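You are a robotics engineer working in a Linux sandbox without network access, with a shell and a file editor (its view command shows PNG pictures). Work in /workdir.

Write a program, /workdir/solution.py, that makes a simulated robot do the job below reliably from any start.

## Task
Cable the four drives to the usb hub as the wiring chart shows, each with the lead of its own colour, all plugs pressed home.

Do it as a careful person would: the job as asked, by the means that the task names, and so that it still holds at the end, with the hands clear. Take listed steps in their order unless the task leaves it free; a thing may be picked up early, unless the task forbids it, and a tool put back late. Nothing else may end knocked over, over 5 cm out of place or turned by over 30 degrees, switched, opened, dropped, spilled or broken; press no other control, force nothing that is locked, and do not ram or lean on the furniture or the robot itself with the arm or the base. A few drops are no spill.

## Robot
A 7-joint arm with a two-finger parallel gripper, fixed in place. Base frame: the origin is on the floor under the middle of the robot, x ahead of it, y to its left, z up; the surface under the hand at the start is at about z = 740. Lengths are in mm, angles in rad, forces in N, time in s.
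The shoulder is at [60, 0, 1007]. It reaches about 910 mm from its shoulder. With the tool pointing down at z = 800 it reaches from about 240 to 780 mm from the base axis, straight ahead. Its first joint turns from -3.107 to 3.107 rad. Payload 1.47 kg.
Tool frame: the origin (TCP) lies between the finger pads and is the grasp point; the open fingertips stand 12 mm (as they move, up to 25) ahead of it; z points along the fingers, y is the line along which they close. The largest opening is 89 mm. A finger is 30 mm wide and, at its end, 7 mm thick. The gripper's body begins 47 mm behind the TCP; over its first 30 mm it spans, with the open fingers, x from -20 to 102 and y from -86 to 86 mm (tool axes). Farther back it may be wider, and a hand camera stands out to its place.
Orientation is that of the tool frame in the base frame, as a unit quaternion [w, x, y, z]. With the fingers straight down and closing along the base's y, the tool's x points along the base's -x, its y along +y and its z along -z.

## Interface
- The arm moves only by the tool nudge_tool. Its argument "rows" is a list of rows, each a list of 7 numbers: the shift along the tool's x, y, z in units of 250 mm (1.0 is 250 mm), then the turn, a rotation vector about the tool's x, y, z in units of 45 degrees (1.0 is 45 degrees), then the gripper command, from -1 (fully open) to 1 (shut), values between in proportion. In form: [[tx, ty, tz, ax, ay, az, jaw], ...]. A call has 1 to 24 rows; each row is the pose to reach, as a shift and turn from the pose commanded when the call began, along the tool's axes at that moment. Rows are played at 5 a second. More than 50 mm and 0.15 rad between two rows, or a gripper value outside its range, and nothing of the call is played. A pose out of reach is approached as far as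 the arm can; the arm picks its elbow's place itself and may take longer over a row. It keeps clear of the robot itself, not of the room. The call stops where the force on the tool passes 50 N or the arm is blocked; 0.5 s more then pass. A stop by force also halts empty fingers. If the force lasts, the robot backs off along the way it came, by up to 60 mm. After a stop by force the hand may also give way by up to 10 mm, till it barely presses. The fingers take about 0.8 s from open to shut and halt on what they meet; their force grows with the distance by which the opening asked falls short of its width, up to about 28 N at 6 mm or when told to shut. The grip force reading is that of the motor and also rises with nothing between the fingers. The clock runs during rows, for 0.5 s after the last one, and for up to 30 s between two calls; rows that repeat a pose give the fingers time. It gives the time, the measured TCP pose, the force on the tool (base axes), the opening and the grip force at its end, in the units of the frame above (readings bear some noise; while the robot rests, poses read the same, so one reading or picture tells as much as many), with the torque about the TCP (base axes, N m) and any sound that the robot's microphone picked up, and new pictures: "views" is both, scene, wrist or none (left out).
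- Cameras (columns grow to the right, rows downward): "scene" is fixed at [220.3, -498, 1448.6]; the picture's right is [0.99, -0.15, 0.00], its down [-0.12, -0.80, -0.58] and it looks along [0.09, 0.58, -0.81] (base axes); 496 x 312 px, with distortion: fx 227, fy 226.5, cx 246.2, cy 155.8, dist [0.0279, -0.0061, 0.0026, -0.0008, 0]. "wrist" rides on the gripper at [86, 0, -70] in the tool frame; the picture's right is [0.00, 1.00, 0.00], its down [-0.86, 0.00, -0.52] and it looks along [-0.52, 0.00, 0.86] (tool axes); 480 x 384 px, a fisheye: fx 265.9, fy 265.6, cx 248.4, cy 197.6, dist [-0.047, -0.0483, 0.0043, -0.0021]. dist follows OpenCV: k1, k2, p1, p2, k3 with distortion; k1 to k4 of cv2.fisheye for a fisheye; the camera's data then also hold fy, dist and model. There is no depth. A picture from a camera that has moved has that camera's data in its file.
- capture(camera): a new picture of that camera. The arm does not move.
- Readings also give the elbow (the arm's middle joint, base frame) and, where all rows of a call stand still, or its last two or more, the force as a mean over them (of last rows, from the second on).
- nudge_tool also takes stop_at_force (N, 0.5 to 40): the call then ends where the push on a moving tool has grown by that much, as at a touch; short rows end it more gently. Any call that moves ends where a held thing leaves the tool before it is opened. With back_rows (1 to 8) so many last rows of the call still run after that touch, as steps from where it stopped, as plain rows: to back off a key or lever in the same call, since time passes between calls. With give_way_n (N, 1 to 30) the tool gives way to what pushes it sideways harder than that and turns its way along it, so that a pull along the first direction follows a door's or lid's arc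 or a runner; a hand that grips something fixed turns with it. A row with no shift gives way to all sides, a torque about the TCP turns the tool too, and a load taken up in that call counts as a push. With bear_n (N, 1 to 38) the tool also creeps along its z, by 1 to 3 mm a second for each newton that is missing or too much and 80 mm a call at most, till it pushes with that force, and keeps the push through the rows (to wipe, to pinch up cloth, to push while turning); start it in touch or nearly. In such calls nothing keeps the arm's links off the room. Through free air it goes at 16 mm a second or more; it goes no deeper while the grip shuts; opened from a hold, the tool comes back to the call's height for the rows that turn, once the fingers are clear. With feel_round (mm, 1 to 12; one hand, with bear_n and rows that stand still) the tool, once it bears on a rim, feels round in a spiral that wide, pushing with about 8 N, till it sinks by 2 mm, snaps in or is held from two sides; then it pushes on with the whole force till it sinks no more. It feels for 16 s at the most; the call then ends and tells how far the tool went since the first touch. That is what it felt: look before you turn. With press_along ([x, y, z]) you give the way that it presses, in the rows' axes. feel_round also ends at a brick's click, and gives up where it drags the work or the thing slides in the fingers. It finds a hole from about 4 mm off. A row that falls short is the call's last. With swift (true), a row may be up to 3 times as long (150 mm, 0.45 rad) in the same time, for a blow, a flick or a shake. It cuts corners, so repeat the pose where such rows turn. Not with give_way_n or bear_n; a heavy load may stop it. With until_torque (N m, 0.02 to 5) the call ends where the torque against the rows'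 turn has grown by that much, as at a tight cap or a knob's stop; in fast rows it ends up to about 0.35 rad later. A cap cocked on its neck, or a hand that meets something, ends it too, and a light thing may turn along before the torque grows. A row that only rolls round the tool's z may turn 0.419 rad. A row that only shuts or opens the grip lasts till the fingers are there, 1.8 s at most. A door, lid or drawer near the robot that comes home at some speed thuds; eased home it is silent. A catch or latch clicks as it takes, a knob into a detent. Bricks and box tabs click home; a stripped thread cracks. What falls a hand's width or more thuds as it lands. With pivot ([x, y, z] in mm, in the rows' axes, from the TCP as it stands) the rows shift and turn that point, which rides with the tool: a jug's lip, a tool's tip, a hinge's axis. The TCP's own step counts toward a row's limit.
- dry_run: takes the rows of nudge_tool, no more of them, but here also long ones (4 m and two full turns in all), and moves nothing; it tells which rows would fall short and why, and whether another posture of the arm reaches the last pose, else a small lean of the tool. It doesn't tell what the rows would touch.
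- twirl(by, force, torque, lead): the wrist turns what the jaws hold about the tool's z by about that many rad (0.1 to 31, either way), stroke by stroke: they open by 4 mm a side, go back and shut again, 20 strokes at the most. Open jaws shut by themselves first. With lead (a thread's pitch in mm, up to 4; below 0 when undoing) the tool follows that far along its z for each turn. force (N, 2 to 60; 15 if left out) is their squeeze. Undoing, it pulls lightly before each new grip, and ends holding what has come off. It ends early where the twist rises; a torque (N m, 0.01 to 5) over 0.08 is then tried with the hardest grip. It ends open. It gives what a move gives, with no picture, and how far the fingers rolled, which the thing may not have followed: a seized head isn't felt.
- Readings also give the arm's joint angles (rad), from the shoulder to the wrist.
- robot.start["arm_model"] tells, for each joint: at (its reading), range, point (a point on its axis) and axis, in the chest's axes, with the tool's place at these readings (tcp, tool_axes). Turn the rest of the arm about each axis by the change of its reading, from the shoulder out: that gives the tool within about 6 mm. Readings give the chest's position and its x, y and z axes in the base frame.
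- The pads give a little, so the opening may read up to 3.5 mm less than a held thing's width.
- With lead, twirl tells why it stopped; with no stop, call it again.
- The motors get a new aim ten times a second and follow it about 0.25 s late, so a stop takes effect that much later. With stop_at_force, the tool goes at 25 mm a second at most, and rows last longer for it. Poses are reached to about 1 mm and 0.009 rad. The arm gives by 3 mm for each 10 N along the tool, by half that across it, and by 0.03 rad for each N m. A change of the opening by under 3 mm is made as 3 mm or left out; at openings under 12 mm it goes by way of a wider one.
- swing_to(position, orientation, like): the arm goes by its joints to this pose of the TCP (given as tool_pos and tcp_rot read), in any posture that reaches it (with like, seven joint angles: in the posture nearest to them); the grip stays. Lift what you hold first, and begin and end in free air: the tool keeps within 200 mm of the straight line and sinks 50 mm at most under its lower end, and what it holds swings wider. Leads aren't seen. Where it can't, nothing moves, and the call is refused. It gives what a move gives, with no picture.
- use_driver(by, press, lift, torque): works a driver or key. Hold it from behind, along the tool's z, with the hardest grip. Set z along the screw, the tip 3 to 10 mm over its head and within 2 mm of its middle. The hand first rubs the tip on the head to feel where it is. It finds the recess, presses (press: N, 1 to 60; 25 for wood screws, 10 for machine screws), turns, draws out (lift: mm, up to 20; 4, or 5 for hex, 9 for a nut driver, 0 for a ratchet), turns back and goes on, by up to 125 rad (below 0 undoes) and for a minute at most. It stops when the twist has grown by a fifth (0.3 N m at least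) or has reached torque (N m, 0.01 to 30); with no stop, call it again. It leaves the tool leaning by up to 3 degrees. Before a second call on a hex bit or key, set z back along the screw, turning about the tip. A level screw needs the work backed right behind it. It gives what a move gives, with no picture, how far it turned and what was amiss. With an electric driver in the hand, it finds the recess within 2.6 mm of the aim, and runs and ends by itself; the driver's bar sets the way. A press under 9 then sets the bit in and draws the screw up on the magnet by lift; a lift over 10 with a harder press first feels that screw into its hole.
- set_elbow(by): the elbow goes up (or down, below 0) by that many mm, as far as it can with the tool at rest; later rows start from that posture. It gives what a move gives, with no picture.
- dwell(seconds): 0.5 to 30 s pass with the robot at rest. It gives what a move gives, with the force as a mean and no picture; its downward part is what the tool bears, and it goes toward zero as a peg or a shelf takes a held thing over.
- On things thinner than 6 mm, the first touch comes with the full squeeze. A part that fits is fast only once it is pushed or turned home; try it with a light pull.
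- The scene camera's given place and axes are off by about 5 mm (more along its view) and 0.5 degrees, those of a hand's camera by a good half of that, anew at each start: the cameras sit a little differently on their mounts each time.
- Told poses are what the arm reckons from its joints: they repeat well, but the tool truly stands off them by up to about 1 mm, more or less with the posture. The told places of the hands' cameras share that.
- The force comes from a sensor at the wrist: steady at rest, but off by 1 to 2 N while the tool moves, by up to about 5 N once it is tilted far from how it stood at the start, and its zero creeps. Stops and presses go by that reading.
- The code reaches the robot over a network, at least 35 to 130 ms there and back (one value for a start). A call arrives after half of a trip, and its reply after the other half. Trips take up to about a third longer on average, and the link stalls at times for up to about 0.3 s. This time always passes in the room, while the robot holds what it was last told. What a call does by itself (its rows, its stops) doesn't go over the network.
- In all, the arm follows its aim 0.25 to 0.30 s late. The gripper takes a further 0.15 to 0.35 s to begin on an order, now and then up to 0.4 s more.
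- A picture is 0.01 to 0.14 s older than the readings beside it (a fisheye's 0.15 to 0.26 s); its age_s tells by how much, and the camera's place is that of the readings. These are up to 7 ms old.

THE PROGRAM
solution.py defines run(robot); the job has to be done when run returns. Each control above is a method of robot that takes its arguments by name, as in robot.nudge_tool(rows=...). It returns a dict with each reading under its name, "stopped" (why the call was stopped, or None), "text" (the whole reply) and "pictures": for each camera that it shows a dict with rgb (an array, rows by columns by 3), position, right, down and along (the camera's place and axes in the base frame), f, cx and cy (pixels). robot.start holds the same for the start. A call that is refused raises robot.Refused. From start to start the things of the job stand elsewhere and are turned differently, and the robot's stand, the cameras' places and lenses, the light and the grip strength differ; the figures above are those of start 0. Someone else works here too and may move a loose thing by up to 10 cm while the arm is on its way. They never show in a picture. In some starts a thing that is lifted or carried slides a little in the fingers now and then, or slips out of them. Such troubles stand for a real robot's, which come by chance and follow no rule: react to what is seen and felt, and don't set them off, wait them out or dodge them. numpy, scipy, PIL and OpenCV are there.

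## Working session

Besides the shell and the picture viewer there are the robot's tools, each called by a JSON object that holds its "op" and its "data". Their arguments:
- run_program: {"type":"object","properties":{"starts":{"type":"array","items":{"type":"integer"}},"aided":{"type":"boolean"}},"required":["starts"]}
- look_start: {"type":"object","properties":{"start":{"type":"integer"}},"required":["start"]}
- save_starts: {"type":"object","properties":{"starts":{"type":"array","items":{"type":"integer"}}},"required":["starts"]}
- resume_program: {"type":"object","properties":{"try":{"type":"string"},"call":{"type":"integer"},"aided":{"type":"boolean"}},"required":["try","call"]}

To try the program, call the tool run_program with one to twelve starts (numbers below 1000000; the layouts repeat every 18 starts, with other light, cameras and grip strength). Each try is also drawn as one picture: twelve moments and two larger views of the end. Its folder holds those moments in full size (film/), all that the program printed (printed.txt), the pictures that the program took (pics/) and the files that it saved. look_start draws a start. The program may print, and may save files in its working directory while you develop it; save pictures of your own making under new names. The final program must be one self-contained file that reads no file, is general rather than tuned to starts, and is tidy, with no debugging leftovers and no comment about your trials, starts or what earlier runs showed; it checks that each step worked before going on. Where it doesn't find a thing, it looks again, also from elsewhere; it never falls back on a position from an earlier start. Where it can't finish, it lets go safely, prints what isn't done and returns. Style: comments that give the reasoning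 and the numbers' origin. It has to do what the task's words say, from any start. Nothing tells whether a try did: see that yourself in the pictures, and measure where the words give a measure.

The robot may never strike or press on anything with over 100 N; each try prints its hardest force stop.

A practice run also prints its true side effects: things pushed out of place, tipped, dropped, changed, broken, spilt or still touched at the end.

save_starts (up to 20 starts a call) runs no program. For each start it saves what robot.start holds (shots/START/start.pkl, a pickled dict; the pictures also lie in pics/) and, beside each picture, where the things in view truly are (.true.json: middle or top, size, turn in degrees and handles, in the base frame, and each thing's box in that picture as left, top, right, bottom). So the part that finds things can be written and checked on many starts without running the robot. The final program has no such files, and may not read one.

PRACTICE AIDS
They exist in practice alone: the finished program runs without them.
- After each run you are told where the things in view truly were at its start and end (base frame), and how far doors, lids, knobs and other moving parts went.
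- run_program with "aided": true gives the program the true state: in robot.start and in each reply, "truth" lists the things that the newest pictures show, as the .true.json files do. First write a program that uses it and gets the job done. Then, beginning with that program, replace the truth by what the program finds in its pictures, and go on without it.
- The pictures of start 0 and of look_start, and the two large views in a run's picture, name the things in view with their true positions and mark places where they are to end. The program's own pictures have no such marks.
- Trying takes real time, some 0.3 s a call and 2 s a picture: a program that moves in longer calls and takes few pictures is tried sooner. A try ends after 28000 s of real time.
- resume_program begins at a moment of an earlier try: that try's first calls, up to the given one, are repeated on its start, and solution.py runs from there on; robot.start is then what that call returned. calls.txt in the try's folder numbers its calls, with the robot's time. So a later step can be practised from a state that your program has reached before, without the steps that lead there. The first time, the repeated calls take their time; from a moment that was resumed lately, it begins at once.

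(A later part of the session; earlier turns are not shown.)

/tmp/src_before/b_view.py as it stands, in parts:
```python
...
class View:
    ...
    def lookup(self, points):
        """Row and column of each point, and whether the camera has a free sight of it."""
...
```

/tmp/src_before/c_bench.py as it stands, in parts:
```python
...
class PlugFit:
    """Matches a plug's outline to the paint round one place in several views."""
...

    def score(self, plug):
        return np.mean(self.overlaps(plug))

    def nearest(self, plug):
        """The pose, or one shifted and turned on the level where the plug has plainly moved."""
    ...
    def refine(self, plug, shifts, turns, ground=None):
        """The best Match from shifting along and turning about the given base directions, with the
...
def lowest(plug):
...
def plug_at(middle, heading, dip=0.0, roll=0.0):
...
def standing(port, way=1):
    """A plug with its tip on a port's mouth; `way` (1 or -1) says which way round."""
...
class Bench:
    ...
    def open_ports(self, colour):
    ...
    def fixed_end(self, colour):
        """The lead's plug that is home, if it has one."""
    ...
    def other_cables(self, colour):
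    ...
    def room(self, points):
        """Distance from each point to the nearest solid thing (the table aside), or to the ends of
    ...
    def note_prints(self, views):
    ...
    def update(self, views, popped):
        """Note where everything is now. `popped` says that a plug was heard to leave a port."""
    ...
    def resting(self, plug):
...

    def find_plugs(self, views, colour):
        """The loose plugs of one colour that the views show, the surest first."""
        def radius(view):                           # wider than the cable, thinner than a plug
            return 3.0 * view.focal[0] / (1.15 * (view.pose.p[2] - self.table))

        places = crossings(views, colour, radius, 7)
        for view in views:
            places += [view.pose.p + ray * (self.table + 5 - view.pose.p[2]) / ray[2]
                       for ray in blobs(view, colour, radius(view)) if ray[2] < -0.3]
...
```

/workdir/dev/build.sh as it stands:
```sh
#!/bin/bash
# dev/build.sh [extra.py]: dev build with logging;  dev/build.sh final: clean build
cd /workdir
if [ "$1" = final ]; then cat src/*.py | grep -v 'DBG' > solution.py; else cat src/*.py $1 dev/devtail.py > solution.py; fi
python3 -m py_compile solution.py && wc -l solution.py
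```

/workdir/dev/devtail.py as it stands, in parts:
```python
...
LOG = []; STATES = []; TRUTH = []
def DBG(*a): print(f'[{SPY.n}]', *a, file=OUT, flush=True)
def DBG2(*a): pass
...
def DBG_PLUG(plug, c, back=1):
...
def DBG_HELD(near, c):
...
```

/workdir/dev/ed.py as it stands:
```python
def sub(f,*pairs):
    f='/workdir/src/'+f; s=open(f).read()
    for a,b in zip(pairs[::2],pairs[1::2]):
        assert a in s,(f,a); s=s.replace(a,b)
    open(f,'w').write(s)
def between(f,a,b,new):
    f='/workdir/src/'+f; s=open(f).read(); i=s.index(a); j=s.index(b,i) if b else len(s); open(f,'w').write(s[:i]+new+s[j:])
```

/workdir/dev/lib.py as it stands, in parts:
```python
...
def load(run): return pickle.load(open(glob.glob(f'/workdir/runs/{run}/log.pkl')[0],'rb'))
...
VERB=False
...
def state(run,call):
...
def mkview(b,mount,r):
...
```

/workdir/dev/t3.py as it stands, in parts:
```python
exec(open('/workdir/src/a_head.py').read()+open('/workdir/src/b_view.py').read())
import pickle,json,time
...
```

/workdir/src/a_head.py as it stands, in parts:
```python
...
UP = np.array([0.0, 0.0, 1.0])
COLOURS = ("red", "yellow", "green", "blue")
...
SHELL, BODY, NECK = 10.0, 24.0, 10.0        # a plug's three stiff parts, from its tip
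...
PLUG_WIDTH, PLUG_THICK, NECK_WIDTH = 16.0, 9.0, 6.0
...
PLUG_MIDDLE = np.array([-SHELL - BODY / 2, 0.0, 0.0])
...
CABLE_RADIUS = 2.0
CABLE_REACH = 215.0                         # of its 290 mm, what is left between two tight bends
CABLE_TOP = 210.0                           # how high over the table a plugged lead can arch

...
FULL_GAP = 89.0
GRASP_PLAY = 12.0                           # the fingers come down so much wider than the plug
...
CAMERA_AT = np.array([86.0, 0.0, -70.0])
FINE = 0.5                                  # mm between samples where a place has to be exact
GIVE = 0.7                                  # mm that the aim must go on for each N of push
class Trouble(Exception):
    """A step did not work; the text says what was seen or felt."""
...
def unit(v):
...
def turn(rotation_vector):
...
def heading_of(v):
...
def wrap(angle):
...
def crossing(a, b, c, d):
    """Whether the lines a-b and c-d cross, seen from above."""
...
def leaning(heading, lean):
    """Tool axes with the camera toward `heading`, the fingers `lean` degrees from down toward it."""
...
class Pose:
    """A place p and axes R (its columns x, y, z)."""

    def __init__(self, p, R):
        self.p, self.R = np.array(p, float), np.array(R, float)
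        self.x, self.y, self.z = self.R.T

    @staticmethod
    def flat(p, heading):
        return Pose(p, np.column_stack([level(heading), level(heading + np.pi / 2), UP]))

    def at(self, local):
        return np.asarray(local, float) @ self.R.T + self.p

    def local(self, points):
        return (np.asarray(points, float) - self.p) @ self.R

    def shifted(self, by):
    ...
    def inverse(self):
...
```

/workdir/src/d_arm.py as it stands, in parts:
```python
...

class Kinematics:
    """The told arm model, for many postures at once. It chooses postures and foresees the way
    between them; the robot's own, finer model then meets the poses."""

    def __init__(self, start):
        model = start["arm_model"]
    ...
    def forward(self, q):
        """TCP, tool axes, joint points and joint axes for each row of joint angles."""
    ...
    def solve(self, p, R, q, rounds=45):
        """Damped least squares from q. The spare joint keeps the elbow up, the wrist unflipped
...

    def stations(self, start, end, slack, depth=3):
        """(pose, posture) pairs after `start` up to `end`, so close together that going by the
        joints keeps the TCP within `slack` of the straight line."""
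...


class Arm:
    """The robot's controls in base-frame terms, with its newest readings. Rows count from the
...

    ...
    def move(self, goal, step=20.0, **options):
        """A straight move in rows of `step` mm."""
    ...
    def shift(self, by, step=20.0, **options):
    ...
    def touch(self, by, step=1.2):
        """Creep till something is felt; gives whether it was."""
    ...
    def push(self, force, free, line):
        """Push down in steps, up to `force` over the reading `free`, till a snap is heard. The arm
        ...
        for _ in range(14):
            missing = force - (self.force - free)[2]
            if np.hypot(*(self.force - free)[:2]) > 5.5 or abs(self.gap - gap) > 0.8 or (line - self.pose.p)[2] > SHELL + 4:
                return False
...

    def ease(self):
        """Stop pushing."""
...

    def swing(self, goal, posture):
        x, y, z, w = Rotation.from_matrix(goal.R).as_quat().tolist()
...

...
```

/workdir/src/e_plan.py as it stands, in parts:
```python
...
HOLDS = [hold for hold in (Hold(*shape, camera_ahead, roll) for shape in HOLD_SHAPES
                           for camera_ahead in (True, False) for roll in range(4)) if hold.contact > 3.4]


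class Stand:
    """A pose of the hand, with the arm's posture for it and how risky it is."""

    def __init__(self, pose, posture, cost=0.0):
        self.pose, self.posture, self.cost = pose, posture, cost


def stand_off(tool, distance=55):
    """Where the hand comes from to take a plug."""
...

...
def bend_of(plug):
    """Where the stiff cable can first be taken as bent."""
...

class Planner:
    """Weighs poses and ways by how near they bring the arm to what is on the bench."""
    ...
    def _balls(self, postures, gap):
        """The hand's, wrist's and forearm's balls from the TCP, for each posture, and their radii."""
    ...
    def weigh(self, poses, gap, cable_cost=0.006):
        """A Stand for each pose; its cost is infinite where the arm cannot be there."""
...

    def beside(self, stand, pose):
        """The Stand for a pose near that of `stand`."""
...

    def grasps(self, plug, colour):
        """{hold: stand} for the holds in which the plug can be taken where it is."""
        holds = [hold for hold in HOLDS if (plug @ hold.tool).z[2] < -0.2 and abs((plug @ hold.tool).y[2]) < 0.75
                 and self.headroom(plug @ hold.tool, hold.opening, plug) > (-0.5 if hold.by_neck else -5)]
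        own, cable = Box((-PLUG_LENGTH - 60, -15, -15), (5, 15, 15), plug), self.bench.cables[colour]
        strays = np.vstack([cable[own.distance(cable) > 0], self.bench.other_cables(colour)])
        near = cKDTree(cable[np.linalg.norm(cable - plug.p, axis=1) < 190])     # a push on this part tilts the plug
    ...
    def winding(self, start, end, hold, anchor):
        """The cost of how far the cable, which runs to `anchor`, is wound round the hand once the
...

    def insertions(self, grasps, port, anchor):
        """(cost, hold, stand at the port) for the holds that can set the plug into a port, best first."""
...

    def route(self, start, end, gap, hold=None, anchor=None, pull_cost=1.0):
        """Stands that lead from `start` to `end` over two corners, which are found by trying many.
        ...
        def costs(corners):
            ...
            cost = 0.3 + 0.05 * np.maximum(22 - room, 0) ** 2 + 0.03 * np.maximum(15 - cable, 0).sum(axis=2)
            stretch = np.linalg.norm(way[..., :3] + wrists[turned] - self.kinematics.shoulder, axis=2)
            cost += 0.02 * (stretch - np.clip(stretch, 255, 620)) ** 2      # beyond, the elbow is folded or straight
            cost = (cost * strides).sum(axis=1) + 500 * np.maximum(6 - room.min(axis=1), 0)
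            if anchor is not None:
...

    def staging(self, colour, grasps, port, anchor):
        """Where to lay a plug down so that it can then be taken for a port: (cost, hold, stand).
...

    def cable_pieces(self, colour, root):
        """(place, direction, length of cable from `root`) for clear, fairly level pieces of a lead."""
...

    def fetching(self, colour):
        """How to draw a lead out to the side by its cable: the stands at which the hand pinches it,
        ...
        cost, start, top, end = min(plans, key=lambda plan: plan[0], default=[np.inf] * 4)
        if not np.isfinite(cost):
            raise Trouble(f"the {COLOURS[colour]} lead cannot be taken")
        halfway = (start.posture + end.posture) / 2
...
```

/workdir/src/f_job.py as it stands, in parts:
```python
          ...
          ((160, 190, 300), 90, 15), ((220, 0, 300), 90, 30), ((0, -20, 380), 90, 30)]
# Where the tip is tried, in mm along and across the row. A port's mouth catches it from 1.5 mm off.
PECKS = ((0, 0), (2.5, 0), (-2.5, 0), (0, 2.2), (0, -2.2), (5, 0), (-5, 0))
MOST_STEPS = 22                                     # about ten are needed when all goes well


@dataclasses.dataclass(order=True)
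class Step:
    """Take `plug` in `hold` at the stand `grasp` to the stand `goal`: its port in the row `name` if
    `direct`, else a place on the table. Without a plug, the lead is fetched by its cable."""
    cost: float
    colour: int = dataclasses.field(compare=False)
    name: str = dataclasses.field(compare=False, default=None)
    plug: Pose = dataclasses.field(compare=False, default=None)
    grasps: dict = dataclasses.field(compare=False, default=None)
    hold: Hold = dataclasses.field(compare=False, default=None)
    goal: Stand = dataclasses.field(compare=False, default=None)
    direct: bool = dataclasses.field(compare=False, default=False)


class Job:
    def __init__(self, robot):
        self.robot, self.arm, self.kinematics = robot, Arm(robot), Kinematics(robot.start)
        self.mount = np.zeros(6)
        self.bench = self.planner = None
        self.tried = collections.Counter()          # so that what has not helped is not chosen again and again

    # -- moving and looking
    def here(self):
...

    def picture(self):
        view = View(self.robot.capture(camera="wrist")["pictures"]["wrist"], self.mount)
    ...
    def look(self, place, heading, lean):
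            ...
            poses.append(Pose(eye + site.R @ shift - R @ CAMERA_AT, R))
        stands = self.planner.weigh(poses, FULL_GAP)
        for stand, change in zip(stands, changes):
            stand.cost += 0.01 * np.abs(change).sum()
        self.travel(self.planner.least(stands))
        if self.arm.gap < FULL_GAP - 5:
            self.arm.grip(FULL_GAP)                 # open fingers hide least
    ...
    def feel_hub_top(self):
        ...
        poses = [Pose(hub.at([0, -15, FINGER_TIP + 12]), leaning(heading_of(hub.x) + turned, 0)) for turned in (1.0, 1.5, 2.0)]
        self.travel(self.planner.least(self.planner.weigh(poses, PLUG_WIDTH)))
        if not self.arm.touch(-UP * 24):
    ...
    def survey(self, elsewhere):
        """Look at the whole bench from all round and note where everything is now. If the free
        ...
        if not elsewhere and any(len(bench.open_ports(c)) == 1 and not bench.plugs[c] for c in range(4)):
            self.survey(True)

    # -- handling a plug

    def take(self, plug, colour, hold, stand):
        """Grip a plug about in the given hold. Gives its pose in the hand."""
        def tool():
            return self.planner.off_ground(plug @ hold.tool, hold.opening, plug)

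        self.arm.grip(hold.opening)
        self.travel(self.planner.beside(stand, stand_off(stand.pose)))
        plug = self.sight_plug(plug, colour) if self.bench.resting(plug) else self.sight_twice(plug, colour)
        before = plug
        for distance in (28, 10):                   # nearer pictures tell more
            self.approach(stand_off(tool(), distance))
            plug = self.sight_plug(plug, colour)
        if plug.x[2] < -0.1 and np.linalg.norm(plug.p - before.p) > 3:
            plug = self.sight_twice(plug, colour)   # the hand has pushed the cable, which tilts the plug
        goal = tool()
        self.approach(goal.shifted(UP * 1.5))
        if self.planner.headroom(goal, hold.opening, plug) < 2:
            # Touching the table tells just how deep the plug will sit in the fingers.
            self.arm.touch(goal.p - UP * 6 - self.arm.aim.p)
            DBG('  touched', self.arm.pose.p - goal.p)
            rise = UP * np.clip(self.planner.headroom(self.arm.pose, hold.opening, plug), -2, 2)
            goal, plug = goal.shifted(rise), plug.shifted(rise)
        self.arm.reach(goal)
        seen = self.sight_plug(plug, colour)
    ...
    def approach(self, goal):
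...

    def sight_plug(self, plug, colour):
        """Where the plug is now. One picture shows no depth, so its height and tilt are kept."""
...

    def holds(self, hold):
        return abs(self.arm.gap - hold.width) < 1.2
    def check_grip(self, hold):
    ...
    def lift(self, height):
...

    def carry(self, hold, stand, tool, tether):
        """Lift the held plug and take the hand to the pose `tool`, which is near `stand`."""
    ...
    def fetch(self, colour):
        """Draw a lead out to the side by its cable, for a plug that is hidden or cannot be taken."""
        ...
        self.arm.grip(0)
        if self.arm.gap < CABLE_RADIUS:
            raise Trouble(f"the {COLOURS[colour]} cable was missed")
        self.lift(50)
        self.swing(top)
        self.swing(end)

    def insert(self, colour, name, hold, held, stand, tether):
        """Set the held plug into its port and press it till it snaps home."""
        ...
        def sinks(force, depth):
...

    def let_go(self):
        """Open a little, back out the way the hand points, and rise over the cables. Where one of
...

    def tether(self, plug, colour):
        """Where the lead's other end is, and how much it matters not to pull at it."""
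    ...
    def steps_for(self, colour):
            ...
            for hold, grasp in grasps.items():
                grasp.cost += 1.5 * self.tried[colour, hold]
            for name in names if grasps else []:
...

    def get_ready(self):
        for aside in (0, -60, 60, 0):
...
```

```bash
cd /workdir && export OMP_NUM_THREADS=1; cat > /tmp/e.py <<'E'
exec(open('/workdir/dev/ed.py').read())
# ---- head
sub('a_head.py','''CABLE_TOP = 210.0 ''','''LANDING, LANDING_DIP = 210.0, 0.45          # a half-plugged lead sets its free plug down so far off, so tilted
HANG = 450.0                                # held so high, a lead hangs clear of the table and the hub
CABLE_TOP = 210.0 ''','''FINE = 0.5 ''','''HOVER = 20.0                                # a plug is brought so far over its port, then let down by feel
FINE = 0.5 ''')
# ---- arm
sub('d_arm.py','''np.hypot(*(self.force - free)[:2]) > 5.5 or abs(self.gap - gap) > 0.8 or (line - self.pose.p)[2] > SHELL + 4:''',
'''np.hypot(*load[:2]) > 4 + 0.1 * load[2] or abs(self.gap - gap) > 0.8 or (line - self.pose.p)[2] > SHELL + 4:''',
'''            missing = force - (self.force - free)[2]
''','''            load = self.force - free
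            missing = force - load[2]
''')
between('d_arm.py','    def stations(self','class Arm:','''    def stations(self, start, end, stride, depth=3):
        """Stands after `start` up to `end`, so close together that going by the joints keeps the TCP
        within 12 mm of the straight line, and that no joint turns by more than `stride` at a time."""
        between, middle = (start.posture + end.posture)[None] / 2, (start.pose.p + end.pose.p) / 2
        p, R, _, _ = self.forward(between)
        if depth == 0 or np.linalg.norm((p[0] - middle) * [1, 1, 1.5]) < 12 and np.abs(end.posture - start.posture).max() < stride:
            return [end]
        q, good = self.solve(middle[None], R, between, rounds=8)
        if not good[0]:
            return [end]
        halt = Stand(Pose(middle, R[0]), q[0])
        return self.stations(start, halt, stride, depth - 1) + self.stations(halt, end, stride, depth - 1)


''')
between('e_plan.py','class Stand:','def stand_off','''@dataclasses.dataclass
class Step:
    """Take `plug` in `hold` at the stand `grasp` to the stand `goal`: its port in the row `name`, or
    without one a place on the table. A lead's first plug leaves the other end lying in the direction
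    `away` from its port. Without a plug, the lead is fetched by its cable."""
    cost: float
    colour: int
    plug: Pose = None
    hold: Hold = None
    grasp: Stand = None
    goal: Stand = None
    name: str = None
    away: np.ndarray = None


def cheapest(options):
    """The stand or step of least cost; None if none is possible."""
    return min((option for option in options if option and np.isfinite(option.cost)), key=lambda option: option.cost, default=None)


''')
sub('d_arm.py','''class Kinematics:''','''class Stand:
    """A pose of the hand, with the arm's posture for it and how risky it is."""

    def __init__(self, pose, posture, cost=0.0):
        self.pose, self.posture, self.cost = pose, posture, cost


class Kinematics:''')
# ---- plan
between('e_plan.py','    @staticmethod\n    def least','    def beside','''    def pick(self, poses, gap, extra_costs):
        """The best Stand for one of several poses that would all serve."""
        stands = self.weigh(poses, gap, 0.03)
        for stand, extra in zip(stands, extra_costs):
            stand.cost += extra
        if not cheapest(stands):
            raise Trouble("a pose is out of reach")
        return cheapest(stands)

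''')
sub('e_plan.py','''class Planner:''','''def landed(port, away, table):
    """How the free plug lies when its lead arches from `port` in the direction `away`."""
    plug = plug_at(port.p + LANDING * away, heading_of(away), LANDING_DIP)
    return plug.shifted(UP * (table - lowest(plug)))


class Planner:''')
between('e_plan.py','    def insertions(self','    def route(self','''    def seatings(self, colour, name, ways, holds):
        """Steps, so far without a grasp, that set a plug into its port in a row."""
        pairs = list(itertools.product(holds, ways))
        tools = [standing(self.bench.port(colour, name), way).shifted(-UP * SHELL) @ hold.tool for hold, way in pairs]
        return [Step(hold.cost + stand.cost, colour, hold=hold, goal=Stand(stand.pose.shifted(UP * SHELL), stand.posture), name=name)
                for (hold, _), stand in zip(pairs, self.weigh(tools, 12)) if stand.pose.z[2] < 0.05 and np.isfinite(stand.cost)]

    def next_seatings(self, colour):
        """The seatings for a lead's next plug. Those of a first plug also bear the cost of what they
        leave to do: the hand leans to one side of the bench and the free end lies on the other."""
        names = self.bench.open_ports(colour)
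        seconds = [self.seatings(colour, name, (1, -1), HOLDS) for name in names]
        if len(names) == 1:
            return seconds[0]
        holds = [hold for hold in HOLDS if hold.by_neck and hold.camera_ahead and hold.lean >= 45 and not hold.roll]
        firsts = []
        for (name, later), side in itertools.product(zip(names, seconds[::-1]), (1, -1)):
            port = self.bench.port(colour, name)
            cost, away = min(self.landings(colour, port, side), key=lambda landing: landing[0])
            second = self.insertion(later, self.grasps(landed(port, away, self.bench.table), colour, False), bend_of(standing(port)))
            DBG2('   first', COLOURS[colour], name, side, round(cost, 1), away @ self.bench.site.R, second and (round(second.cost, 1), second.hold))
            firsts += [dataclasses.replace(step, cost=step.cost + cost + (second.cost if second else 12), away=away)
                       for step in self.seatings(colour, name, [-side], holds)]
        return firsts

    def landings(self, colour, port, side):
        """(cost, direction from `port`) of places on one side for a half-plugged lead's free end.
        They lie beside the hub, where the table is clear. Straight along the row the cable is not twisted."""
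        bench, others = self.bench, cKDTree(self.bench.other_cables(colour)[:, :2])
        arches = [[bench.port(c, name).p for name in bench.rows] for c in range(4) if not bench.open_ports(c)]
        for y in range(-60, 61, 30):
            skew = (y - bench.site.local(port.p)[1]) / LANDING
            away = bench.site.R @ unit([side * np.sqrt(max(1 - skew ** 2, 0.1)), skew, 0])
            place = landed(port, away, bench.table).at(PLUG_MIDDLE)
            trail = np.linspace(port.p + 30 * away, place, 30)
            squeeze = min([np.hypot(*(trail - end).T[:2]).min() for arch in arches for end in arch], default=99)
            yield (4 * skew ** 2 + 0.08 * max(0, 65 - bench.room(place + UP * 20)) + 0.05 * max(0, 40 - others.query(place[:2])[0])
                   + 0.15 * max(0, 15 - squeeze) + 4 * sum(crossing(port.p, place, *arch) for arch in arches)), away

    def insertion(self, seatings, grasps, anchor):
        """The best Step that joins one of the grasps to one of the seatings, or None."""
        steps = [dataclasses.replace(step, cost=step.cost + grasps[step.hold].cost, grasp=grasps[step.hold])
                 for step in seatings if step.hold in grasps]
        for step in steps:
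            if step.away is None:                   # a lead that hangs free turns with the hand
                step.cost += self.winding(step.grasp, step.goal, step.hold, anchor)
        return cheapest(steps)

    def twists(self, tool, port):
        """The angles, smallest first, by which there is room to turn the hand about a port."""
        angles = [side * 0.12 * count for count in (1, 2, 3) for side in (1, -1)]
        stands = self.weigh([tool.turned(UP * angle, port.p) for angle in angles], NECK_WIDTH)
        return [0] + [angle for angle, stand in zip(angles, stands) if np.isfinite(stand.cost)]

    def halts(self, step):
        """The stands by which a plug is carried. With a first plug the lead is lifted till it hangs,
        taken round the front of the hub, and let down so that its free end falls outward. A second
        plug goes over the lead's fixed end, so that the cable is not wound round other leads."""
        site, fixed = self.bench.site, self.bench.fixed_end(step.colour)

        def halt(place, heading, dip):
            changes = list(itertools.product((0, -40, 40), (0, -0.4, 0.4), (0, -0.3, 0.3)))
            return self.pick([plug_at(place + UP * rise, heading + turned, dip + dipped) @ step.hold.tool for rise, turned, dipped in changes],
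                             NECK_WIDTH, np.abs(changes) @ [0.02, 2, 1])

        if step.away is not None:
            foot = np.array([*self.bench.port(step.colour, step.name).p[:2], self.bench.table])
            inward, x = heading_of(-step.away), site.local(step.plug.p)[0]
            sides = [np.sign(x), -np.sign(x)] if x * (step.away @ site.x) < 0 else [np.sign(x)]
            return ([halt(site.at([200 * side, 10, HANG]), heading_of(site.y), 0) for side in sides]
                    + [halt(foot + step.away * out + UP * height, inward, dip) for out, height, dip in LAYING])
        if not fixed or not step.name:
            return []
        posture = 0.6 * step.grasp.posture + 0.4 * step.goal.posture
        R = self.kinematics.forward(posture[None])[1][0]
        tail = bend_of(fixed) + UP * 150 + 60 * unit((step.plug.p - fixed.p) * [1, 1, 0])
        return [self.beside(Stand(None, posture), Pose(tail - R @ bend_of(step.hold.plug), R))]

    def brushes(self, start, end, gap):
        """Whether the hand comes near a raised cable on the straight way between two stands."""
        offsets, radii = self._balls(np.linspace(start.posture, end.posture, 12), gap)
        points = np.vstack(self.bench.cables)
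        raised = cKDTree(points[points[:, 2] > self.bench.table + 20])
        return np.min(raised.query(np.linspace(start.pose.p, end.pose.p, 12)[:, None] + offsets)[0] - radii) < 20

''')
sub('e_plan.py','''@dataclasses.dataclass
class Step''','''# A first plug's way down to its port: how far out, how high over the table, and its dip. The free
# plug, which hangs 300 mm lower and 100 mm farther out, lands at the second.
LAYING = ((135, 390, 0.3), (135, 280, 0.7), (90, 200, 1.0))


@dataclasses.dataclass
class Step''','''if hold.contact > 3.4]


# A first''','''if hold.contact > 3.4]
# A first''',
'''            stretch = np.linalg.norm(way[..., :3] + wrists[turned] - self.kinematics.shoulder, axis=2)
            cost += 0.02 * (stretch - np.clip(stretch, 255, 620)) ** 2      # beyond, the elbow is folded or straight
''','''            stretch = np.linalg.norm(way[..., :3] + wrists[turned] - self.kinematics.shoulder, axis=2)
            cost += 0.02 * (stretch - np.clip(stretch, 200, 620)) ** 2      # beyond, the elbow is folded or straight
''')
between('e_plan.py','    def staging(self','    def cable_pieces','''    def resting_places(self, colour, anchor):
        """(cost, pose) of places where a plug of this lead would stay as it is laid down."""
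        site, table, fixed = self.bench.site, self.bench.table, self.bench.fixed_end(colour)
        if fixed:
            port = Pose(fixed.p, site.R)
            return [(cost, landed(port, away, table)) for side in (1, -1) for cost, away in self.landings(colour, port, side)]
        others = cKDTree(self.bench.other_cables(colour)[:, :2])
        places = []
        for x, y, heading in itertools.product(range(-240, 241, 20), range(-40, 221, 20), np.radians(range(0, 360, 20))):
            if abs(x) >= 140:                       # beside the hub and the drives, where the leads lay
                plug = plug_at(site.at([x, y, PLUG_THICK / 2]), heading_of(site.x) + heading)
                reach = bend_of(plug) - anchor
                kink = abs(wrap(heading_of(plug.x) - heading_of(reach)))         # it would spring back from that
                slack = CABLE_REACH - np.linalg.norm(reach)
                if slack > 0 and kink < 1.2:
                    crowd = max(0, 40 - others.query(plug.at(PLUG_MIDDLE)[:2])[0])
                    places.append((0.08 * crowd + kink ** 2 + 0.01 * slack, plug))
        return sorted(places, key=lambda place: place[0])[:150:3]

    def staging(self, colour, seatings, grasps, anchor):
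        """The best Step that lays a plug down where it can then be taken for one of the seatings, or None."""
        holds = [hold for hold in grasps if not hold.by_neck]
        steps = []
        for cost, plug in self.resting_places(colour, anchor):
            later = self.insertion(seatings, self.grasps(plug, colour, False), anchor)
            tools = [plug @ Pose(UP * (PLUG_WIDTH - PLUG_THICK) / 2 * (hold.roll % 2), turn([-hold.roll * np.pi / 2, 0, 0]))
                     @ hold.tool for hold in holds if later]
            steps += [Step(cost + later.cost + grasps[hold].cost + stand.cost + 0.01 * abs(hold.lean)
                           + self.winding(grasps[hold], stand, hold, anchor), colour, hold=hold, grasp=grasps[hold], goal=stand)
                      for hold, stand in zip(holds, self.weigh(tools, PLUG_WIDTH + GRASP_PLAY)) if np.isfinite(stand.cost)]
        return cheapest(steps)

''')
sub('e_plan.py','''    def grasps(self, plug, colour):
        """{hold: stand} for the holds in which the plug can be taken where it is."""''','''    def grasps(self, plug, colour, present=True):
        """{hold: stand} for the holds in which a plug can be taken. Unless that is its `present` place,
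        its own cable will lie otherwise than now."""''',
'''(5, 15, 15), plug), self.bench.cables[colour]
''','''(5, 15, 15), plug), self.bench.cables[colour][:None if present else 0]
''','''        if not np.isfinite(cost):
            raise Trouble(f"the {COLOURS[colour]} lead cannot be taken")''','''        if cost > 15:                               # as where another lead lies between the fingers
            raise Trouble(f"the {COLOURS[colour]} lead cannot be taken")''')
# ---- job
between('f_job.py','@dataclasses.dataclass(order=True)\nclass Step','class Job','')
between('f_job.py','    def swing(self','    def picture','''    def swing(self, stand, tied=False):
        """Go straight to a stand. Near a raised cable, or `tied` to a port by one, go slowly and by feel:
        the hub slides at a pull of about 10 N."""
        arm = self.arm

        def wary(goal):
            return tied or self.planner.brushes(self.here(), goal, arm.gap)

        for station in self.kinematics.stations(self.here(), stand, 0.8 if wary(stand) else np.inf):
            before, force = arm.pose, arm.force
            try:
                stopped = arm.move(station.pose, stop_at_force=7) if wary(station) else arm.swing(station.pose, station.posture)
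            except Trouble:                         # with the wrist nearly straight it may find no way by the joints
                stopped = arm.move(station.pose)
            if stopped or np.linalg.norm(arm.force) > max(11, np.linalg.norm(force) + 4):      # more than a tilt explains
                DBG('  PULL', arm.force, stopped, self.bench.site.local(arm.pose.p))
                arm.move(before, stop_at_force=10)
                raise Trouble(f"a move ended early ({stopped or 'something held the hand back'})")
            if np.linalg.norm(arm.pose.p - station.pose.p) > 25:
                raise Trouble("a pose was not reached")

    def travel(self, stand, tied=False, **carrying):
        for halt in self.planner.route(self.here(), stand, self.arm.gap, **carrying):
            self.swing(halt, tied)

''')
sub('f_job.py','''        stands = self.planner.weigh(poses, FULL_GAP)
        for stand, change in zip(stands, changes):
            stand.cost += 0.01 * np.abs(change).sum()
        self.travel(self.planner.least(stands))
        if self.arm.gap''','''        return self.look_from(self.planner.pick(poses, FULL_GAP, 0.01 * np.abs(changes).sum(axis=1)))

    def look_from(self, stand):
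        self.travel(stand)
        if self.arm.gap''','''self.planner.least(self.planner.weigh(poses, PLUG_WIDTH))''','''self.planner.pick(poses, PLUG_WIDTH, [0, 0, 0])''',
'''            self.survey(True)

''','''            self.survey(True)
            return
        for colour in range(4):
            if len(bench.open_ports(colour)) == 1 and bench.plugs[colour]:
                bench.plugs[colour] = [self.inspect(bench.plugs[colour][0], colour, views)]

    def inspect(self, plug, colour, views):
        """The pose of a plug that its arched cable may have tilted and rolled. Only low views from its
        sides show that well; they are taken through the open fingers, 50 degrees off the tool's axis."""
        middle, near = plug.at(PLUG_MIDDLE), []
        changes = list(itertools.product((0, -0.4, 0.4), (0, -10, -20), (0, -10, 8), (0, 40, 80)))
        for side in (1, -1):
            poses = []
            for turned, steeper, wider, farther in changes:
                heading = heading_of(plug.x) + side * np.pi / 2 + turned
                R = leaning(heading, wider - steeper - 15)
                poses.append(Pose(middle - leaning(heading, -65 - steeper)[:, 2] * (200 + farther) - R @ CAMERA_AT, R))
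            try:
                near.append(self.look_from(self.planner.pick(poses, FULL_GAP, np.abs(changes) @ [1, 0.06, 0.01, 0.01], 3)))
            except Trouble as trouble:
                DBG('TROUBLE inspect', trouble)
                print(f"A view was left out: {trouble}.")
        match = self.bench.pin_down(PlugFit(near + views, colour, middle), plug) if near else None
        DBG('  inspected', len(near), match and (round(match.overlap, 2), DBG_PLUG(match.plug, colour, 8)))
        return match.plug if match and match.overlap > 0.55 else plug

''')
sub('e_plan.py','''extra_costs):
        """The best Stand for one''','''extra_costs, limit=np.inf):
        """The best Stand for one''','''        if not cheapest(stands):
            raise Trouble("a pose is out of reach")
        return cheapest(stands)''','''        best = cheapest(stands)
        if not best or best.cost > limit:
            raise Trouble("a pose is out of reach")
        return best''')
sub('c_bench.py','''    def find_plugs(self''','''    def pin_down(self, fit, plug, rolls=(0, -0.6, 0.6, np.pi / 2)):
        """Refine a plug's whole pose, from views good enough for that."""
        match = max(fit.refine(plug @ Pose(np.zeros(3), turn([roll, 0, 0])), np.eye(3), np.eye(3)) for roll in rolls)
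        ground = self.ground(match.plug.p)
        return fit.refine(match.plug, np.eye(3), np.eye(3), ground) if lowest(match.plug) < ground + 3 else match

    def find_plugs(self''')
between('f_job.py','    def sight_plug','    def holds','''    def sight_plug(self, plug, colour, needed=False):
        """Where the plug is now. One picture shows no depth, so its height and tilt are kept. Near
        the fingers it may be hidden; unless a sight is `needed`, it is then taken to have stayed."""
        fit = PlugFit([self.picture()], colour, plug.at(PLUG_MIDDLE))
        if not needed and not fit.shows(plug):
            DBG('  hidden')
            return plug
        return self.confirmed(fit.refine(fit.nearest(plug), np.eye(3)[:2], UP), colour)

    def sight_twice(self, plug, colour):
        """The plug's place and tilt, from rolling the hand to either side."""
        middle, views = self.arm.aim, []
        for angle in (0.35, -0.35):
            self.approach(middle @ Pose(np.zeros(3), turn(UP * angle)))
            views.append(self.picture())
        self.approach(middle)
        fit, ground = PlugFit(views, colour, plug.at(PLUG_MIDDLE)), self.bench.ground(plug.p) if self.bench.resting(plug) else None
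        return self.confirmed(fit.refine(fit.nearest(plug), np.eye(3), [plug.y, plug.z], ground), colour)

    @staticmethod
    def confirmed(match, colour):
        DBG('  close', round(match.overlap, 2), DBG_PLUG(match.plug, colour))
        if match.overlap < 0.55:
            raise Trouble(f"the {COLOURS[colour]} plug was not where it had been seen")
        return match.plug

''')
sub('f_job.py','''self.sight_plug(plug, colour) if self.bench.resting(plug)''','''self.sight_plug(plug, colour, True) if self.bench.resting(plug)''')
sub('c_bench.py','''    def score(self, plug):''','''    def shows(self, plug):
        """Whether a view has a free sight of most of the plug's body."""
        axis = plug.at([(-x, 0, PLUG_THICK / 2) for x in np.linspace(SHELL, SHELL + BODY, 8)])
        return any(view.lookup(axis)[2].mean() > 0.7 for view, _, _ in self.windows)

    def score(self, plug):''')
between('f_job.py','    def carry(self','    def fetch','''    def carry(self, step, halts, goal):
        """Lift the held plug and take it by the halts to the stand `goal`."""
        tied, anchor = bool(self.bench.fixed_end(step.colour)), self.anchor(step.plug, step.colour)
        self.lift(30)
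        for stand in [*halts, goal]:
            if step.away is not None:               # the lead hangs, and at last lies where it was let down
                port = self.bench.port(step.colour, step.name)
                anchor = bend_of(landed(port, step.away, self.bench.table)) if np.linalg.norm(stand.pose.p - step.goal.pose.p) < 50 else None
            self.travel(stand, tied, hold=step.hold, anchor=anchor, pull_cost=1.0 if tied else 0.1)
            self.check_grip(step.hold)
            DBG_CARRY(self, step)

    def lay_down(self, step, halts, stand):
        self.carry(step, halts, self.planner.beside(stand, stand.pose.shifted(UP * 25)))
        self.arm.touch(-UP * 27, step=3)
        self.arm.shift(UP * 1.5)

''')
sub('f_job.py','''        self.lift(50)
        self.swing(top)
        self.swing(end)
''','''        self.swing(top, True)
        self.swing(end, True)
''')
between('f_job.py','    def insert(self','    def let_go','''    def insert(self, step, halts, held):
        """Set the held plug into its port and press it till it snaps home."""
        port = self.bench.port(step.colour, step.name)
        tool = step.goal.pose @ step.hold.plug @ held.inverse()
        self.carry(step, halts, self.planner.beside(step.goal, tool.shifted(UP * HOVER)))
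        twists = self.planner.twists(tool.shifted(-UP * SHELL), port)
        for along, across, twisting in PECKS:
            # A tip that is off along the row is so in part because the plug is tilted in the fingers.
            aim = tool.turned(-port.y * along / 80, port.p).shifted(port.R @ [along, across, 0])
            DBG('  peck', along, across, twisting)
            if self.peck(step.hold, port, aim, twists[:1 + twisting]):
                self.bench.seated.add((step.colour, step.name))
                return
            DBG('     ', DBG_HELD(standing(port), step.colour))
        raise Trouble(f"the {COLOURS[step.colour]} plug did not go home")

    def peck(self, hold, port, aim, twists):
        """One try at a port, on whose mouth the tip should stand with the hand at `aim`. The plug may
        sit rolled in the fingers, so it is twisted on the mouth till it sinks. Gives whether it went
        home; if not, it is lifted again."""
        arm = self.arm
        arm.snapped = False
        arm.move(aim.shifted(UP * 6), step=4, stop_at_force=4)
        arm.reach(Pose([*aim.p[:2], max(aim.p[2] + 6, arm.pose.p[2] + 1)], aim.R))
        self.check_grip(hold)
        free = arm.force
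        arm.touch(aim.p - UP * 10 - arm.pose.p)
        touched = arm.pose
        DBG('    touch', (touched.p - aim.p) @ port.R, 'free', free)

        def sunk():
            return touched.p[2] - arm.pose.p[2]

        def press(force):
            straight = arm.push(force, free, touched.p)
            DBG('    ', force, 'sink', round(sunk(), 1), (arm.force - free) @ port.R, arm.gap, arm.snapped)
            return straight

        least = 0.8                                 # a tip on the rim does not sink so far, and is pressed no harder
        for twist in np.diff(twists, prepend=0):
            if twist:
                DBG('    twist', round(twist, 2))
                arm.move(arm.aim.turned(UP * twist, port.p))
                touched, least = touched.turned(UP * twist, port.p), max(least, 1.3)
            if not press(12):
                break
            if sunk() > least:
                straight = all(press(force) for force, depth in PRESSES if sunk() > depth and not arm.snapped)
                if arm.snapped or not straight:
                    break
                least = sunk() + 0.5
                arm.ease()
        arm.ease()
        if arm.snapped:
            return True
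        if not arm.shift(UP * (aim.p[2] + 6 - arm.pose.p[2]), step=1.5, stop_at_force=4) or sunk() < 3:
            return False
        # It withstands a light pull, so it is in the port. Unheard, it is home if it is all the way in.
        touched = Pose([*arm.pose.p[:2], touched.p[2]], touched.R)
        home = press(42) and sunk() > SHELL - 2
        arm.ease()
        return arm.snapped or home

''')
between('f_job.py','# Where the tip is tried','MOST_STEPS','''# Where the tip is tried, in mm along and across the row, and with how many twists. A port's mouth
# catches it from 1.5 mm and 6 degrees off.
PECKS = ((0, 0, 4), (-2.2, 0, 2), (2.2, 0, 2), (0, -2, 2), (0, 2, 2), (0, 0, 6), (-4.5, 0, 0), (4.5, 0, 0))
PRESSES = ((22, 0), (32, 1.8), (42, 3.5))           # N, and how far the tip must have sunk before; ports take 11 to 39 N
''')
between('f_job.py','    def tether(self','    def get_ready','''    def anchor(self, plug, colour):
        """Where the lead's other end is."""
        others = [other for other in [self.bench.fixed_end(colour), *self.bench.plugs[colour]] if other and other is not plug]
        return bend_of(others[0]) if others else bend_of(plug) - plug.x * CABLE_REACH

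    def step_for(self, colour, bound):
        """The best next step for a lead. Laying a plug down elsewhere first is slow to plan, so that
        is only looked into where it might cost less than `bound` and the other steps."""
        bench, planner, tried = self.bench, self.planner, self.tried
        begun = bool(bench.fixed_end(colour))
        bias = -10 * begun + 1.5 * tried[colour]    # finish a lead before the next one lands on it
        best = Step(bias + (14 if begun else 25) + 3 * tried[colour, "fetch"], colour)
        seatings = planner.next_seatings(colour) if bench.plugs[colour] else []
        plugs = [(plug, planner.grasps(plug, colour)) for plug in bench.plugs[colour][:2 - begun]]
        for _, grasps in plugs:
            for hold, grasp in grasps.items():
                grasp.cost += 1.5 * tried[colour, hold]
        for staged, (plug, grasps) in itertools.product((False, True), plugs):
            extra = bias + staged * (3 + 3 * begun + 2 * tried[colour, "stage"])
            if grasps and extra + cheapest(grasps.values()).cost + 2 * staged < min(bound, best.cost):
                anchor = self.anchor(plug, colour)
                step = planner.staging(colour, seatings, grasps, anchor) if staged else planner.insertion(seatings, grasps, anchor)
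                DBG2('  option', COLOURS[colour], staged, bench.site.local(plug.p).round(), step and (round(step.cost + extra, 1), step.hold, step.name))
                if step and step.cost + extra < best.cost:
                    best = dataclasses.replace(step, cost=step.cost + extra, plug=plug)
        return best

    def choose(self):
        best = None
        for colour in sorted(range(4), key=lambda c: len(self.bench.open_ports(c))):
            if self.bench.open_ports(colour) and (not best or best.cost > 0):
                best = cheapest([best, self.step_for(colour, best.cost if best else np.inf)])
        return best

    def advance(self):
        step = self.choose()
        colour = step.colour
        self.tried.update([colour, (colour, step.hold), (colour, step.name or ("stage" if step.plug else "fetch"))])
        if not step.plug:
            DBG('DO', COLOURS[colour], 'Fetch - fetch way 0')
            self.fetch(colour)
            return
        DBG('DO', COLOURS[colour], step.name or 'Stage', step.hold, 'direct', round(step.cost, 1), 'way', round((step.goal.pose @ step.hold.plug).z @ self.bench.site.x))
        halts = self.planner.halts(step)
        held = self.take(step.plug, colour, step.hold, step.grasp)
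        try:
            if step.name:
                self.insert(step, halts, held)
                self.tried = collections.Counter({key: count for key, count in self.tried.items() if colour not in np.ravel([key])[:1]})
            else:
                self.lay_down(step, halts, step.goal)
                self.tried[colour] -= 1
        except Trouble:
            if self.arm.gap > CABLE_RADIUS:         # the lead is still in the fingers: put it back the way it came
                passed = np.argmin([np.linalg.norm(stand.pose.p - self.arm.pose.p) for stand in [step.grasp, *halts, step.goal]])
                self.lay_down(step, halts[:passed][::-1], step.grasp)
            raise

''')
sub('f_job.py','''self.tried = collections.Counter({key: count for key, count in self.tried.items() if colour not in np.ravel([key])[:1]})''','tried.clear()',
'''                self.tried[colour] -= 1
''','''                tried["any"] -= 1
''','''        colour = step.colour
        self.tried.update([colour, (colour, step.hold), (colour, step.name or ("stage" if step.plug else "fetch"))])''','''        colour, tried = step.colour, self.tried[step.colour]
        tried.update(["any", step.hold, step.name or ("stage" if step.plug else "fetch")])''',
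'''self.planner, self.tried
''','''self.planner, self.tried[colour]
''','tried[colour]    #','tried["any"]     #','tried[colour, "fetch"]','tried["fetch"]','tried[colour, hold]','tried[hold]','tried[colour, "stage"]','tried["stage"]',
'''self.tried = collections.Counter()          # so that what has not helped is not chosen again and again''','''self.tried = [collections.Counter() for _ in COLOURS]       # so that what has not helped is not chosen again and again''',
'''            self.check_grip(step.hold)
            DBG_CARRY''','''            if self.arm.gap < CABLE_RADIUS:
                raise Trouble(f"the {COLOURS[step.colour]} lead slipped out of the fingers")
            DBG_CARRY''')
E
python3 /tmp/e.py && cat >> dev/devtail.py <<'E'
def DBG_CARRY(job, step):
    if step.away is None or 'truth' not in SPY.start: return
    r = SPY.capture(camera='scene'); LOG.pop(); s = job.bench.site
    DBG('  carry', s.local(job.arm.pose.p).round(), [(s.local(t['centre']).round().tolist(), t['tilt']) for t in r.get('truth') or [] if t['name'] == COLOURS[step.colour] + ' usb plug' and np.linalg.norm(t['centre'] - job.arm.pose.p) > 80])
E
cat > dev/fake.py <<'E'
# smoke test: replays a survey, then runs advance() against a kinematic dummy
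exec(open('/workdir/dev/lib.py').read())
for spec in sys.argv[1:]:
    run_,call=spec.split(':'); call=int(call); L=load(run_); b,mount,k=state(run_,call); VERB=False
    V=[mkview(b,mount,r) for n,r in L[k-6:k]]; b.note_prints(V); b.update(V,False); VERB=True
    class R: start=pickle.load(open(f'runs/{run_}/start.pkl','rb'))
    j=Job(R); j.bench=b; j.planner=Planner(j.kinematics,b); t=time.time(); s=j.choose()
    print('=>',spec,COLOURS[s.colour],s.name,s.hold,round(s.cost,1),None if s.away is None else s.away@b.site.R,round(time.time()-t,1))
    try:
        if s.plug:
            for h in [s.grasp]+j.planner.halts(s)+[s.goal]: print('   ',b.site.local(h.pose.p).round(),h.posture,round(h.cost,1))
        else: j.planner.fetching(s.colour)
    except Trouble as e: print(e)
E
dev/build.sh && python3 dev/fake.py 022_start0:64 022_start0:339 022_start10:334 022_start1:727 | cut -c1-140
```

```text
1877 solution.py
   first red hub 1 1.0 [ 1. -0.  0.] (1.7, N45/21a0)
   first red hub -1 0.0 [-1. -0.  0.] (0.8, N38/20a0)
   first red bank 1 0.8 [ 0.9 -0.4  0. ] (2.0, N22/15a0)
   first red bank -1 1.8 [-1.  -0.2  0. ] (1.4, N45/21a0)
  option red False [ 97. 282.   4.] None
  option red False [140. -68.   4.] None
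  option red True [ 97. 282.   4.] (6.7, B0/4a0, None)
   first yellow hub 1 1.8 [1. 0. 0.] (1.9, N58/4a0)
   first yellow hub -1 0.0 [-1.  0.  0.] (1.1, N45/21a0)
   first yellow bank 1 1.4 [ 1.  -0.2  0. ] (2.4, N0/4b0)
   first yellow bank -1 0.2 [-1.  -0.2  0. ] (0.8, N38/20a0)
  option yellow False [-171.  242.    4.] (2.9, N58/4a0, 'bank')
  option yellow False [-250. -103.    4.] (2.2, N58/4a0, 'bank')
   first green hub 1 0.0 [ 1. -0.  0.] (1.8, N45/21a0)
   first green hub -1 0.5 [-1. -0.  0.] (1.5, N22/15a0)
   first green bank 1 1.0 [ 1.  -0.2  0. ] (1.5, N22/15a0)
   first green bank -1 0.2 [-1.  -0.2  0. ] (1.6, N45/21a0)
  option green False [-105.  261.    4.] None
  option green False [-128.  -91.    4.] None
   first blue hub 1 0.0 [1. 0. 0.] (1.6, N60/24a0)
   first blue hub -1 1.5 [-1.  -0.3  0. ] (1.0, N38/20a0)
   first blue bank 1 0.2 [ 1.  -0.2  0. ] (2.4, N0/4b0)
   first blue bank -1 3.5 [-1.  -0.2  0. ] (4.4, B30/4a0)
  option blue False [163. 272.   4.] (2.9, N58/4a0, 'hub')
  option blue False [222. -76.   4.] (3.4, N58/4a0, 'hub')
=> 022_start0:64 yellow bank N58/4a0 2.2 [-1.  -0.2  0. ] 4.7
    [-237.  -51.   27.] [-0.3  0.9  0.2  1.6  0.6  1.5 -2.5] 0.1
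    [-200.  -22.  472.] [ 0.1 -0.3  0.2  2.  -0.9  1.2  1.5] 0.3
    [-152.   62.  420.] [ 0.3  0.2 -0.1  1.3 -0.7  1.8  1.9] 0.9
    [-142.   74.  317.] [-0.   0.2 -0.   1.5 -0.3  1.6  2.2] 0.0
    [-87.  86. 239.] [-0.3  0.  -0.   2.  -0.   1.1  1.9] 0.0
    [ 21. 103. 144.] [-0.7  0.   0.   2.4  0.8  0.8  1.2] 0.0
   first red hub 1 0.0 [ 1. -0.  0.] (1.7, N45/21a0)
   first red hub -1 1.3 [-1.  -0.3  0. ] (1.0, N38/20a0)
   first red bank 1 8.9 [ 0.9 -0.4  0. ] (2.7, N22/15a0)
   first red bank -1 0.4 [-1.  -0.2  0. ] (1.9, N45/21a0)
  option red False [141. -68.   4.] None
  option red False [ 97. 283.   4.] None
  option red True [141. -68.   4.] (10.2, B0/4b0, None)
  option red True [ 97. 283.   4.] (7.0, B0/4a0, None)
   first green hub 1 0.0 [ 1. -0.  0.] (1.9, N45/21a0)
   first green hub -1 1.3 [-1.  -0.3  0. ] (2.3, N30/18a0)
   first green bank 1 4.7 [ 0.9 -0.3  0. ] (1.7, N38/20a0)
   first green bank -1 4.5 [-0.9 -0.3  0. ] (4.2, N0/4b0)
  option green False [-253.  182.    4.] (5.5, N52/4a0, 'hub')
  option green False [ -99. -132.    4.] None
  option green True [-253.  182.    4.] (8.2, B0/4a0, None)
  option green True [ -99. -132.    4.] (9.3, B15/4b0, None)
=> 022_start0:339 green hub N52/4a0 5.5 [-1.  -0.3  0. ] 10.8
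    [-227.  137.   28.] [ 0.3  0.8 -0.3  2.2  0.2 -0.7  0.2] 0.2
    [-200.  -20.  473.] [ 0.2 -0.3  0.2  2.  -0.8  1.2  1.4] 0.2
    [-87. -44. 421.] [ 0.2 -0.   0.   1.6 -0.5  2.   2.2] 0.1
    [-74. -40. 317.] [-0.  -0.3  0.   2.1 -0.2  1.5  2.1] 0.0
    [-20. -24. 238.] [-0.3 -0.4 -0.   2.4  0.1  1.1  1.7] 0.0
    [ 86.   3. 100.] [-0.8 -0.1 -0.1  2.7  0.9  0.9  0.8] 0.0
   first red hub 1 0.0 [1. 0. 0.] (1.5, N45/21a0)
   first red hub -1 0.3 [-1.  -0.3  0. ] (1.1, N38/20a0)
   first red bank 1 9.1 [ 1.  -0.2  0. ] (2.4, N15/12a0)
   first red bank -1 0.2 [-1.  -0.2  0. ] (2.3, N45/21a0)
  option red False [225. 247.   4.] (3.3, N58/4a0, 'hub')
  option red False [124. -82.   4.] (3.2, N58/4a0, 'hub')
   first green hub 1 0.0 [1. 0. 0.] (1.6, N45/21a0)
   first green hub -1 0.9 [-1.  -0.1  0. ] (2.1, N30/18a0)
   first green bank 1 5.8 [ 0.9 -0.4  0. ] (1.7, N38/20a0)
   first green bank -1 4.7 [-0.9 -0.4  0. ] (5.2, N15/12b0)
  option green False [-101.  296.    4.] None
  option green False [-130.  -56.    4.] None
=> 022_start10:334 red hub N58/4a0 3.2 [1. 0. 0.] 1.2
    [146. -33.  27.] [ 0.2  0.7  0.5  2.   0.1  1.5 -2.7] 0.6
    [200. -14. 480.] [ 0.7 -1.   0.   2.3 -0.   1.1  0.1] 0.3
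    [180.  -0. 420.] [ 0.5 -0.4 -0.2  2.   0.6  1.7 -1.8] 0.1
    [166.  -0. 317.] [ 0.8 -0.5 -0.1  2.3  0.3  1.4 -1.6] 0.0
    [110.  -1. 239.] [ 1.  -0.4 -0.   2.4  0.   1.1 -1.3] 0.0
    [ -1.   0. 102.] [ 1.5  0.3 -0.1  2.1 -0.4  1.2 -0.5] 0.0
=> 022_start1:727 green None None 4.0 None 0.2
the green lead cannot be taken
```

```bash
cd /workdir && export OMP_NUM_THREADS=1; cat > /tmp/e.py <<'E'
exec(open('/workdir/dev/ed.py').read())
sub('e_plan.py','''            if step.away is None:                   # a lead that hangs free turns with the hand
                step.cost += self.winding(step.grasp, step.goal, step.hold, anchor)
''','''            if step.away is None:
                step.cost += self.winding(step.grasp, step.goal, step.hold, anchor)
            else:                                   # it is turned away from the robot as it is lifted; then the lead hangs free
                step.cost += 1 - (step.grasp.pose @ step.hold.plug).x @ self.bench.site.y
''','0.08 * max(0, 65 - bench.room(place + UP * 20))','0.08 * max(0, 90 - bench.room(place + UP * 20))')
E
python3 /tmp/e.py; dev/build.sh; python3 dev/sv.py 2 1.5 022_1:727:LRCc
```

```text
1879 solution.py
```

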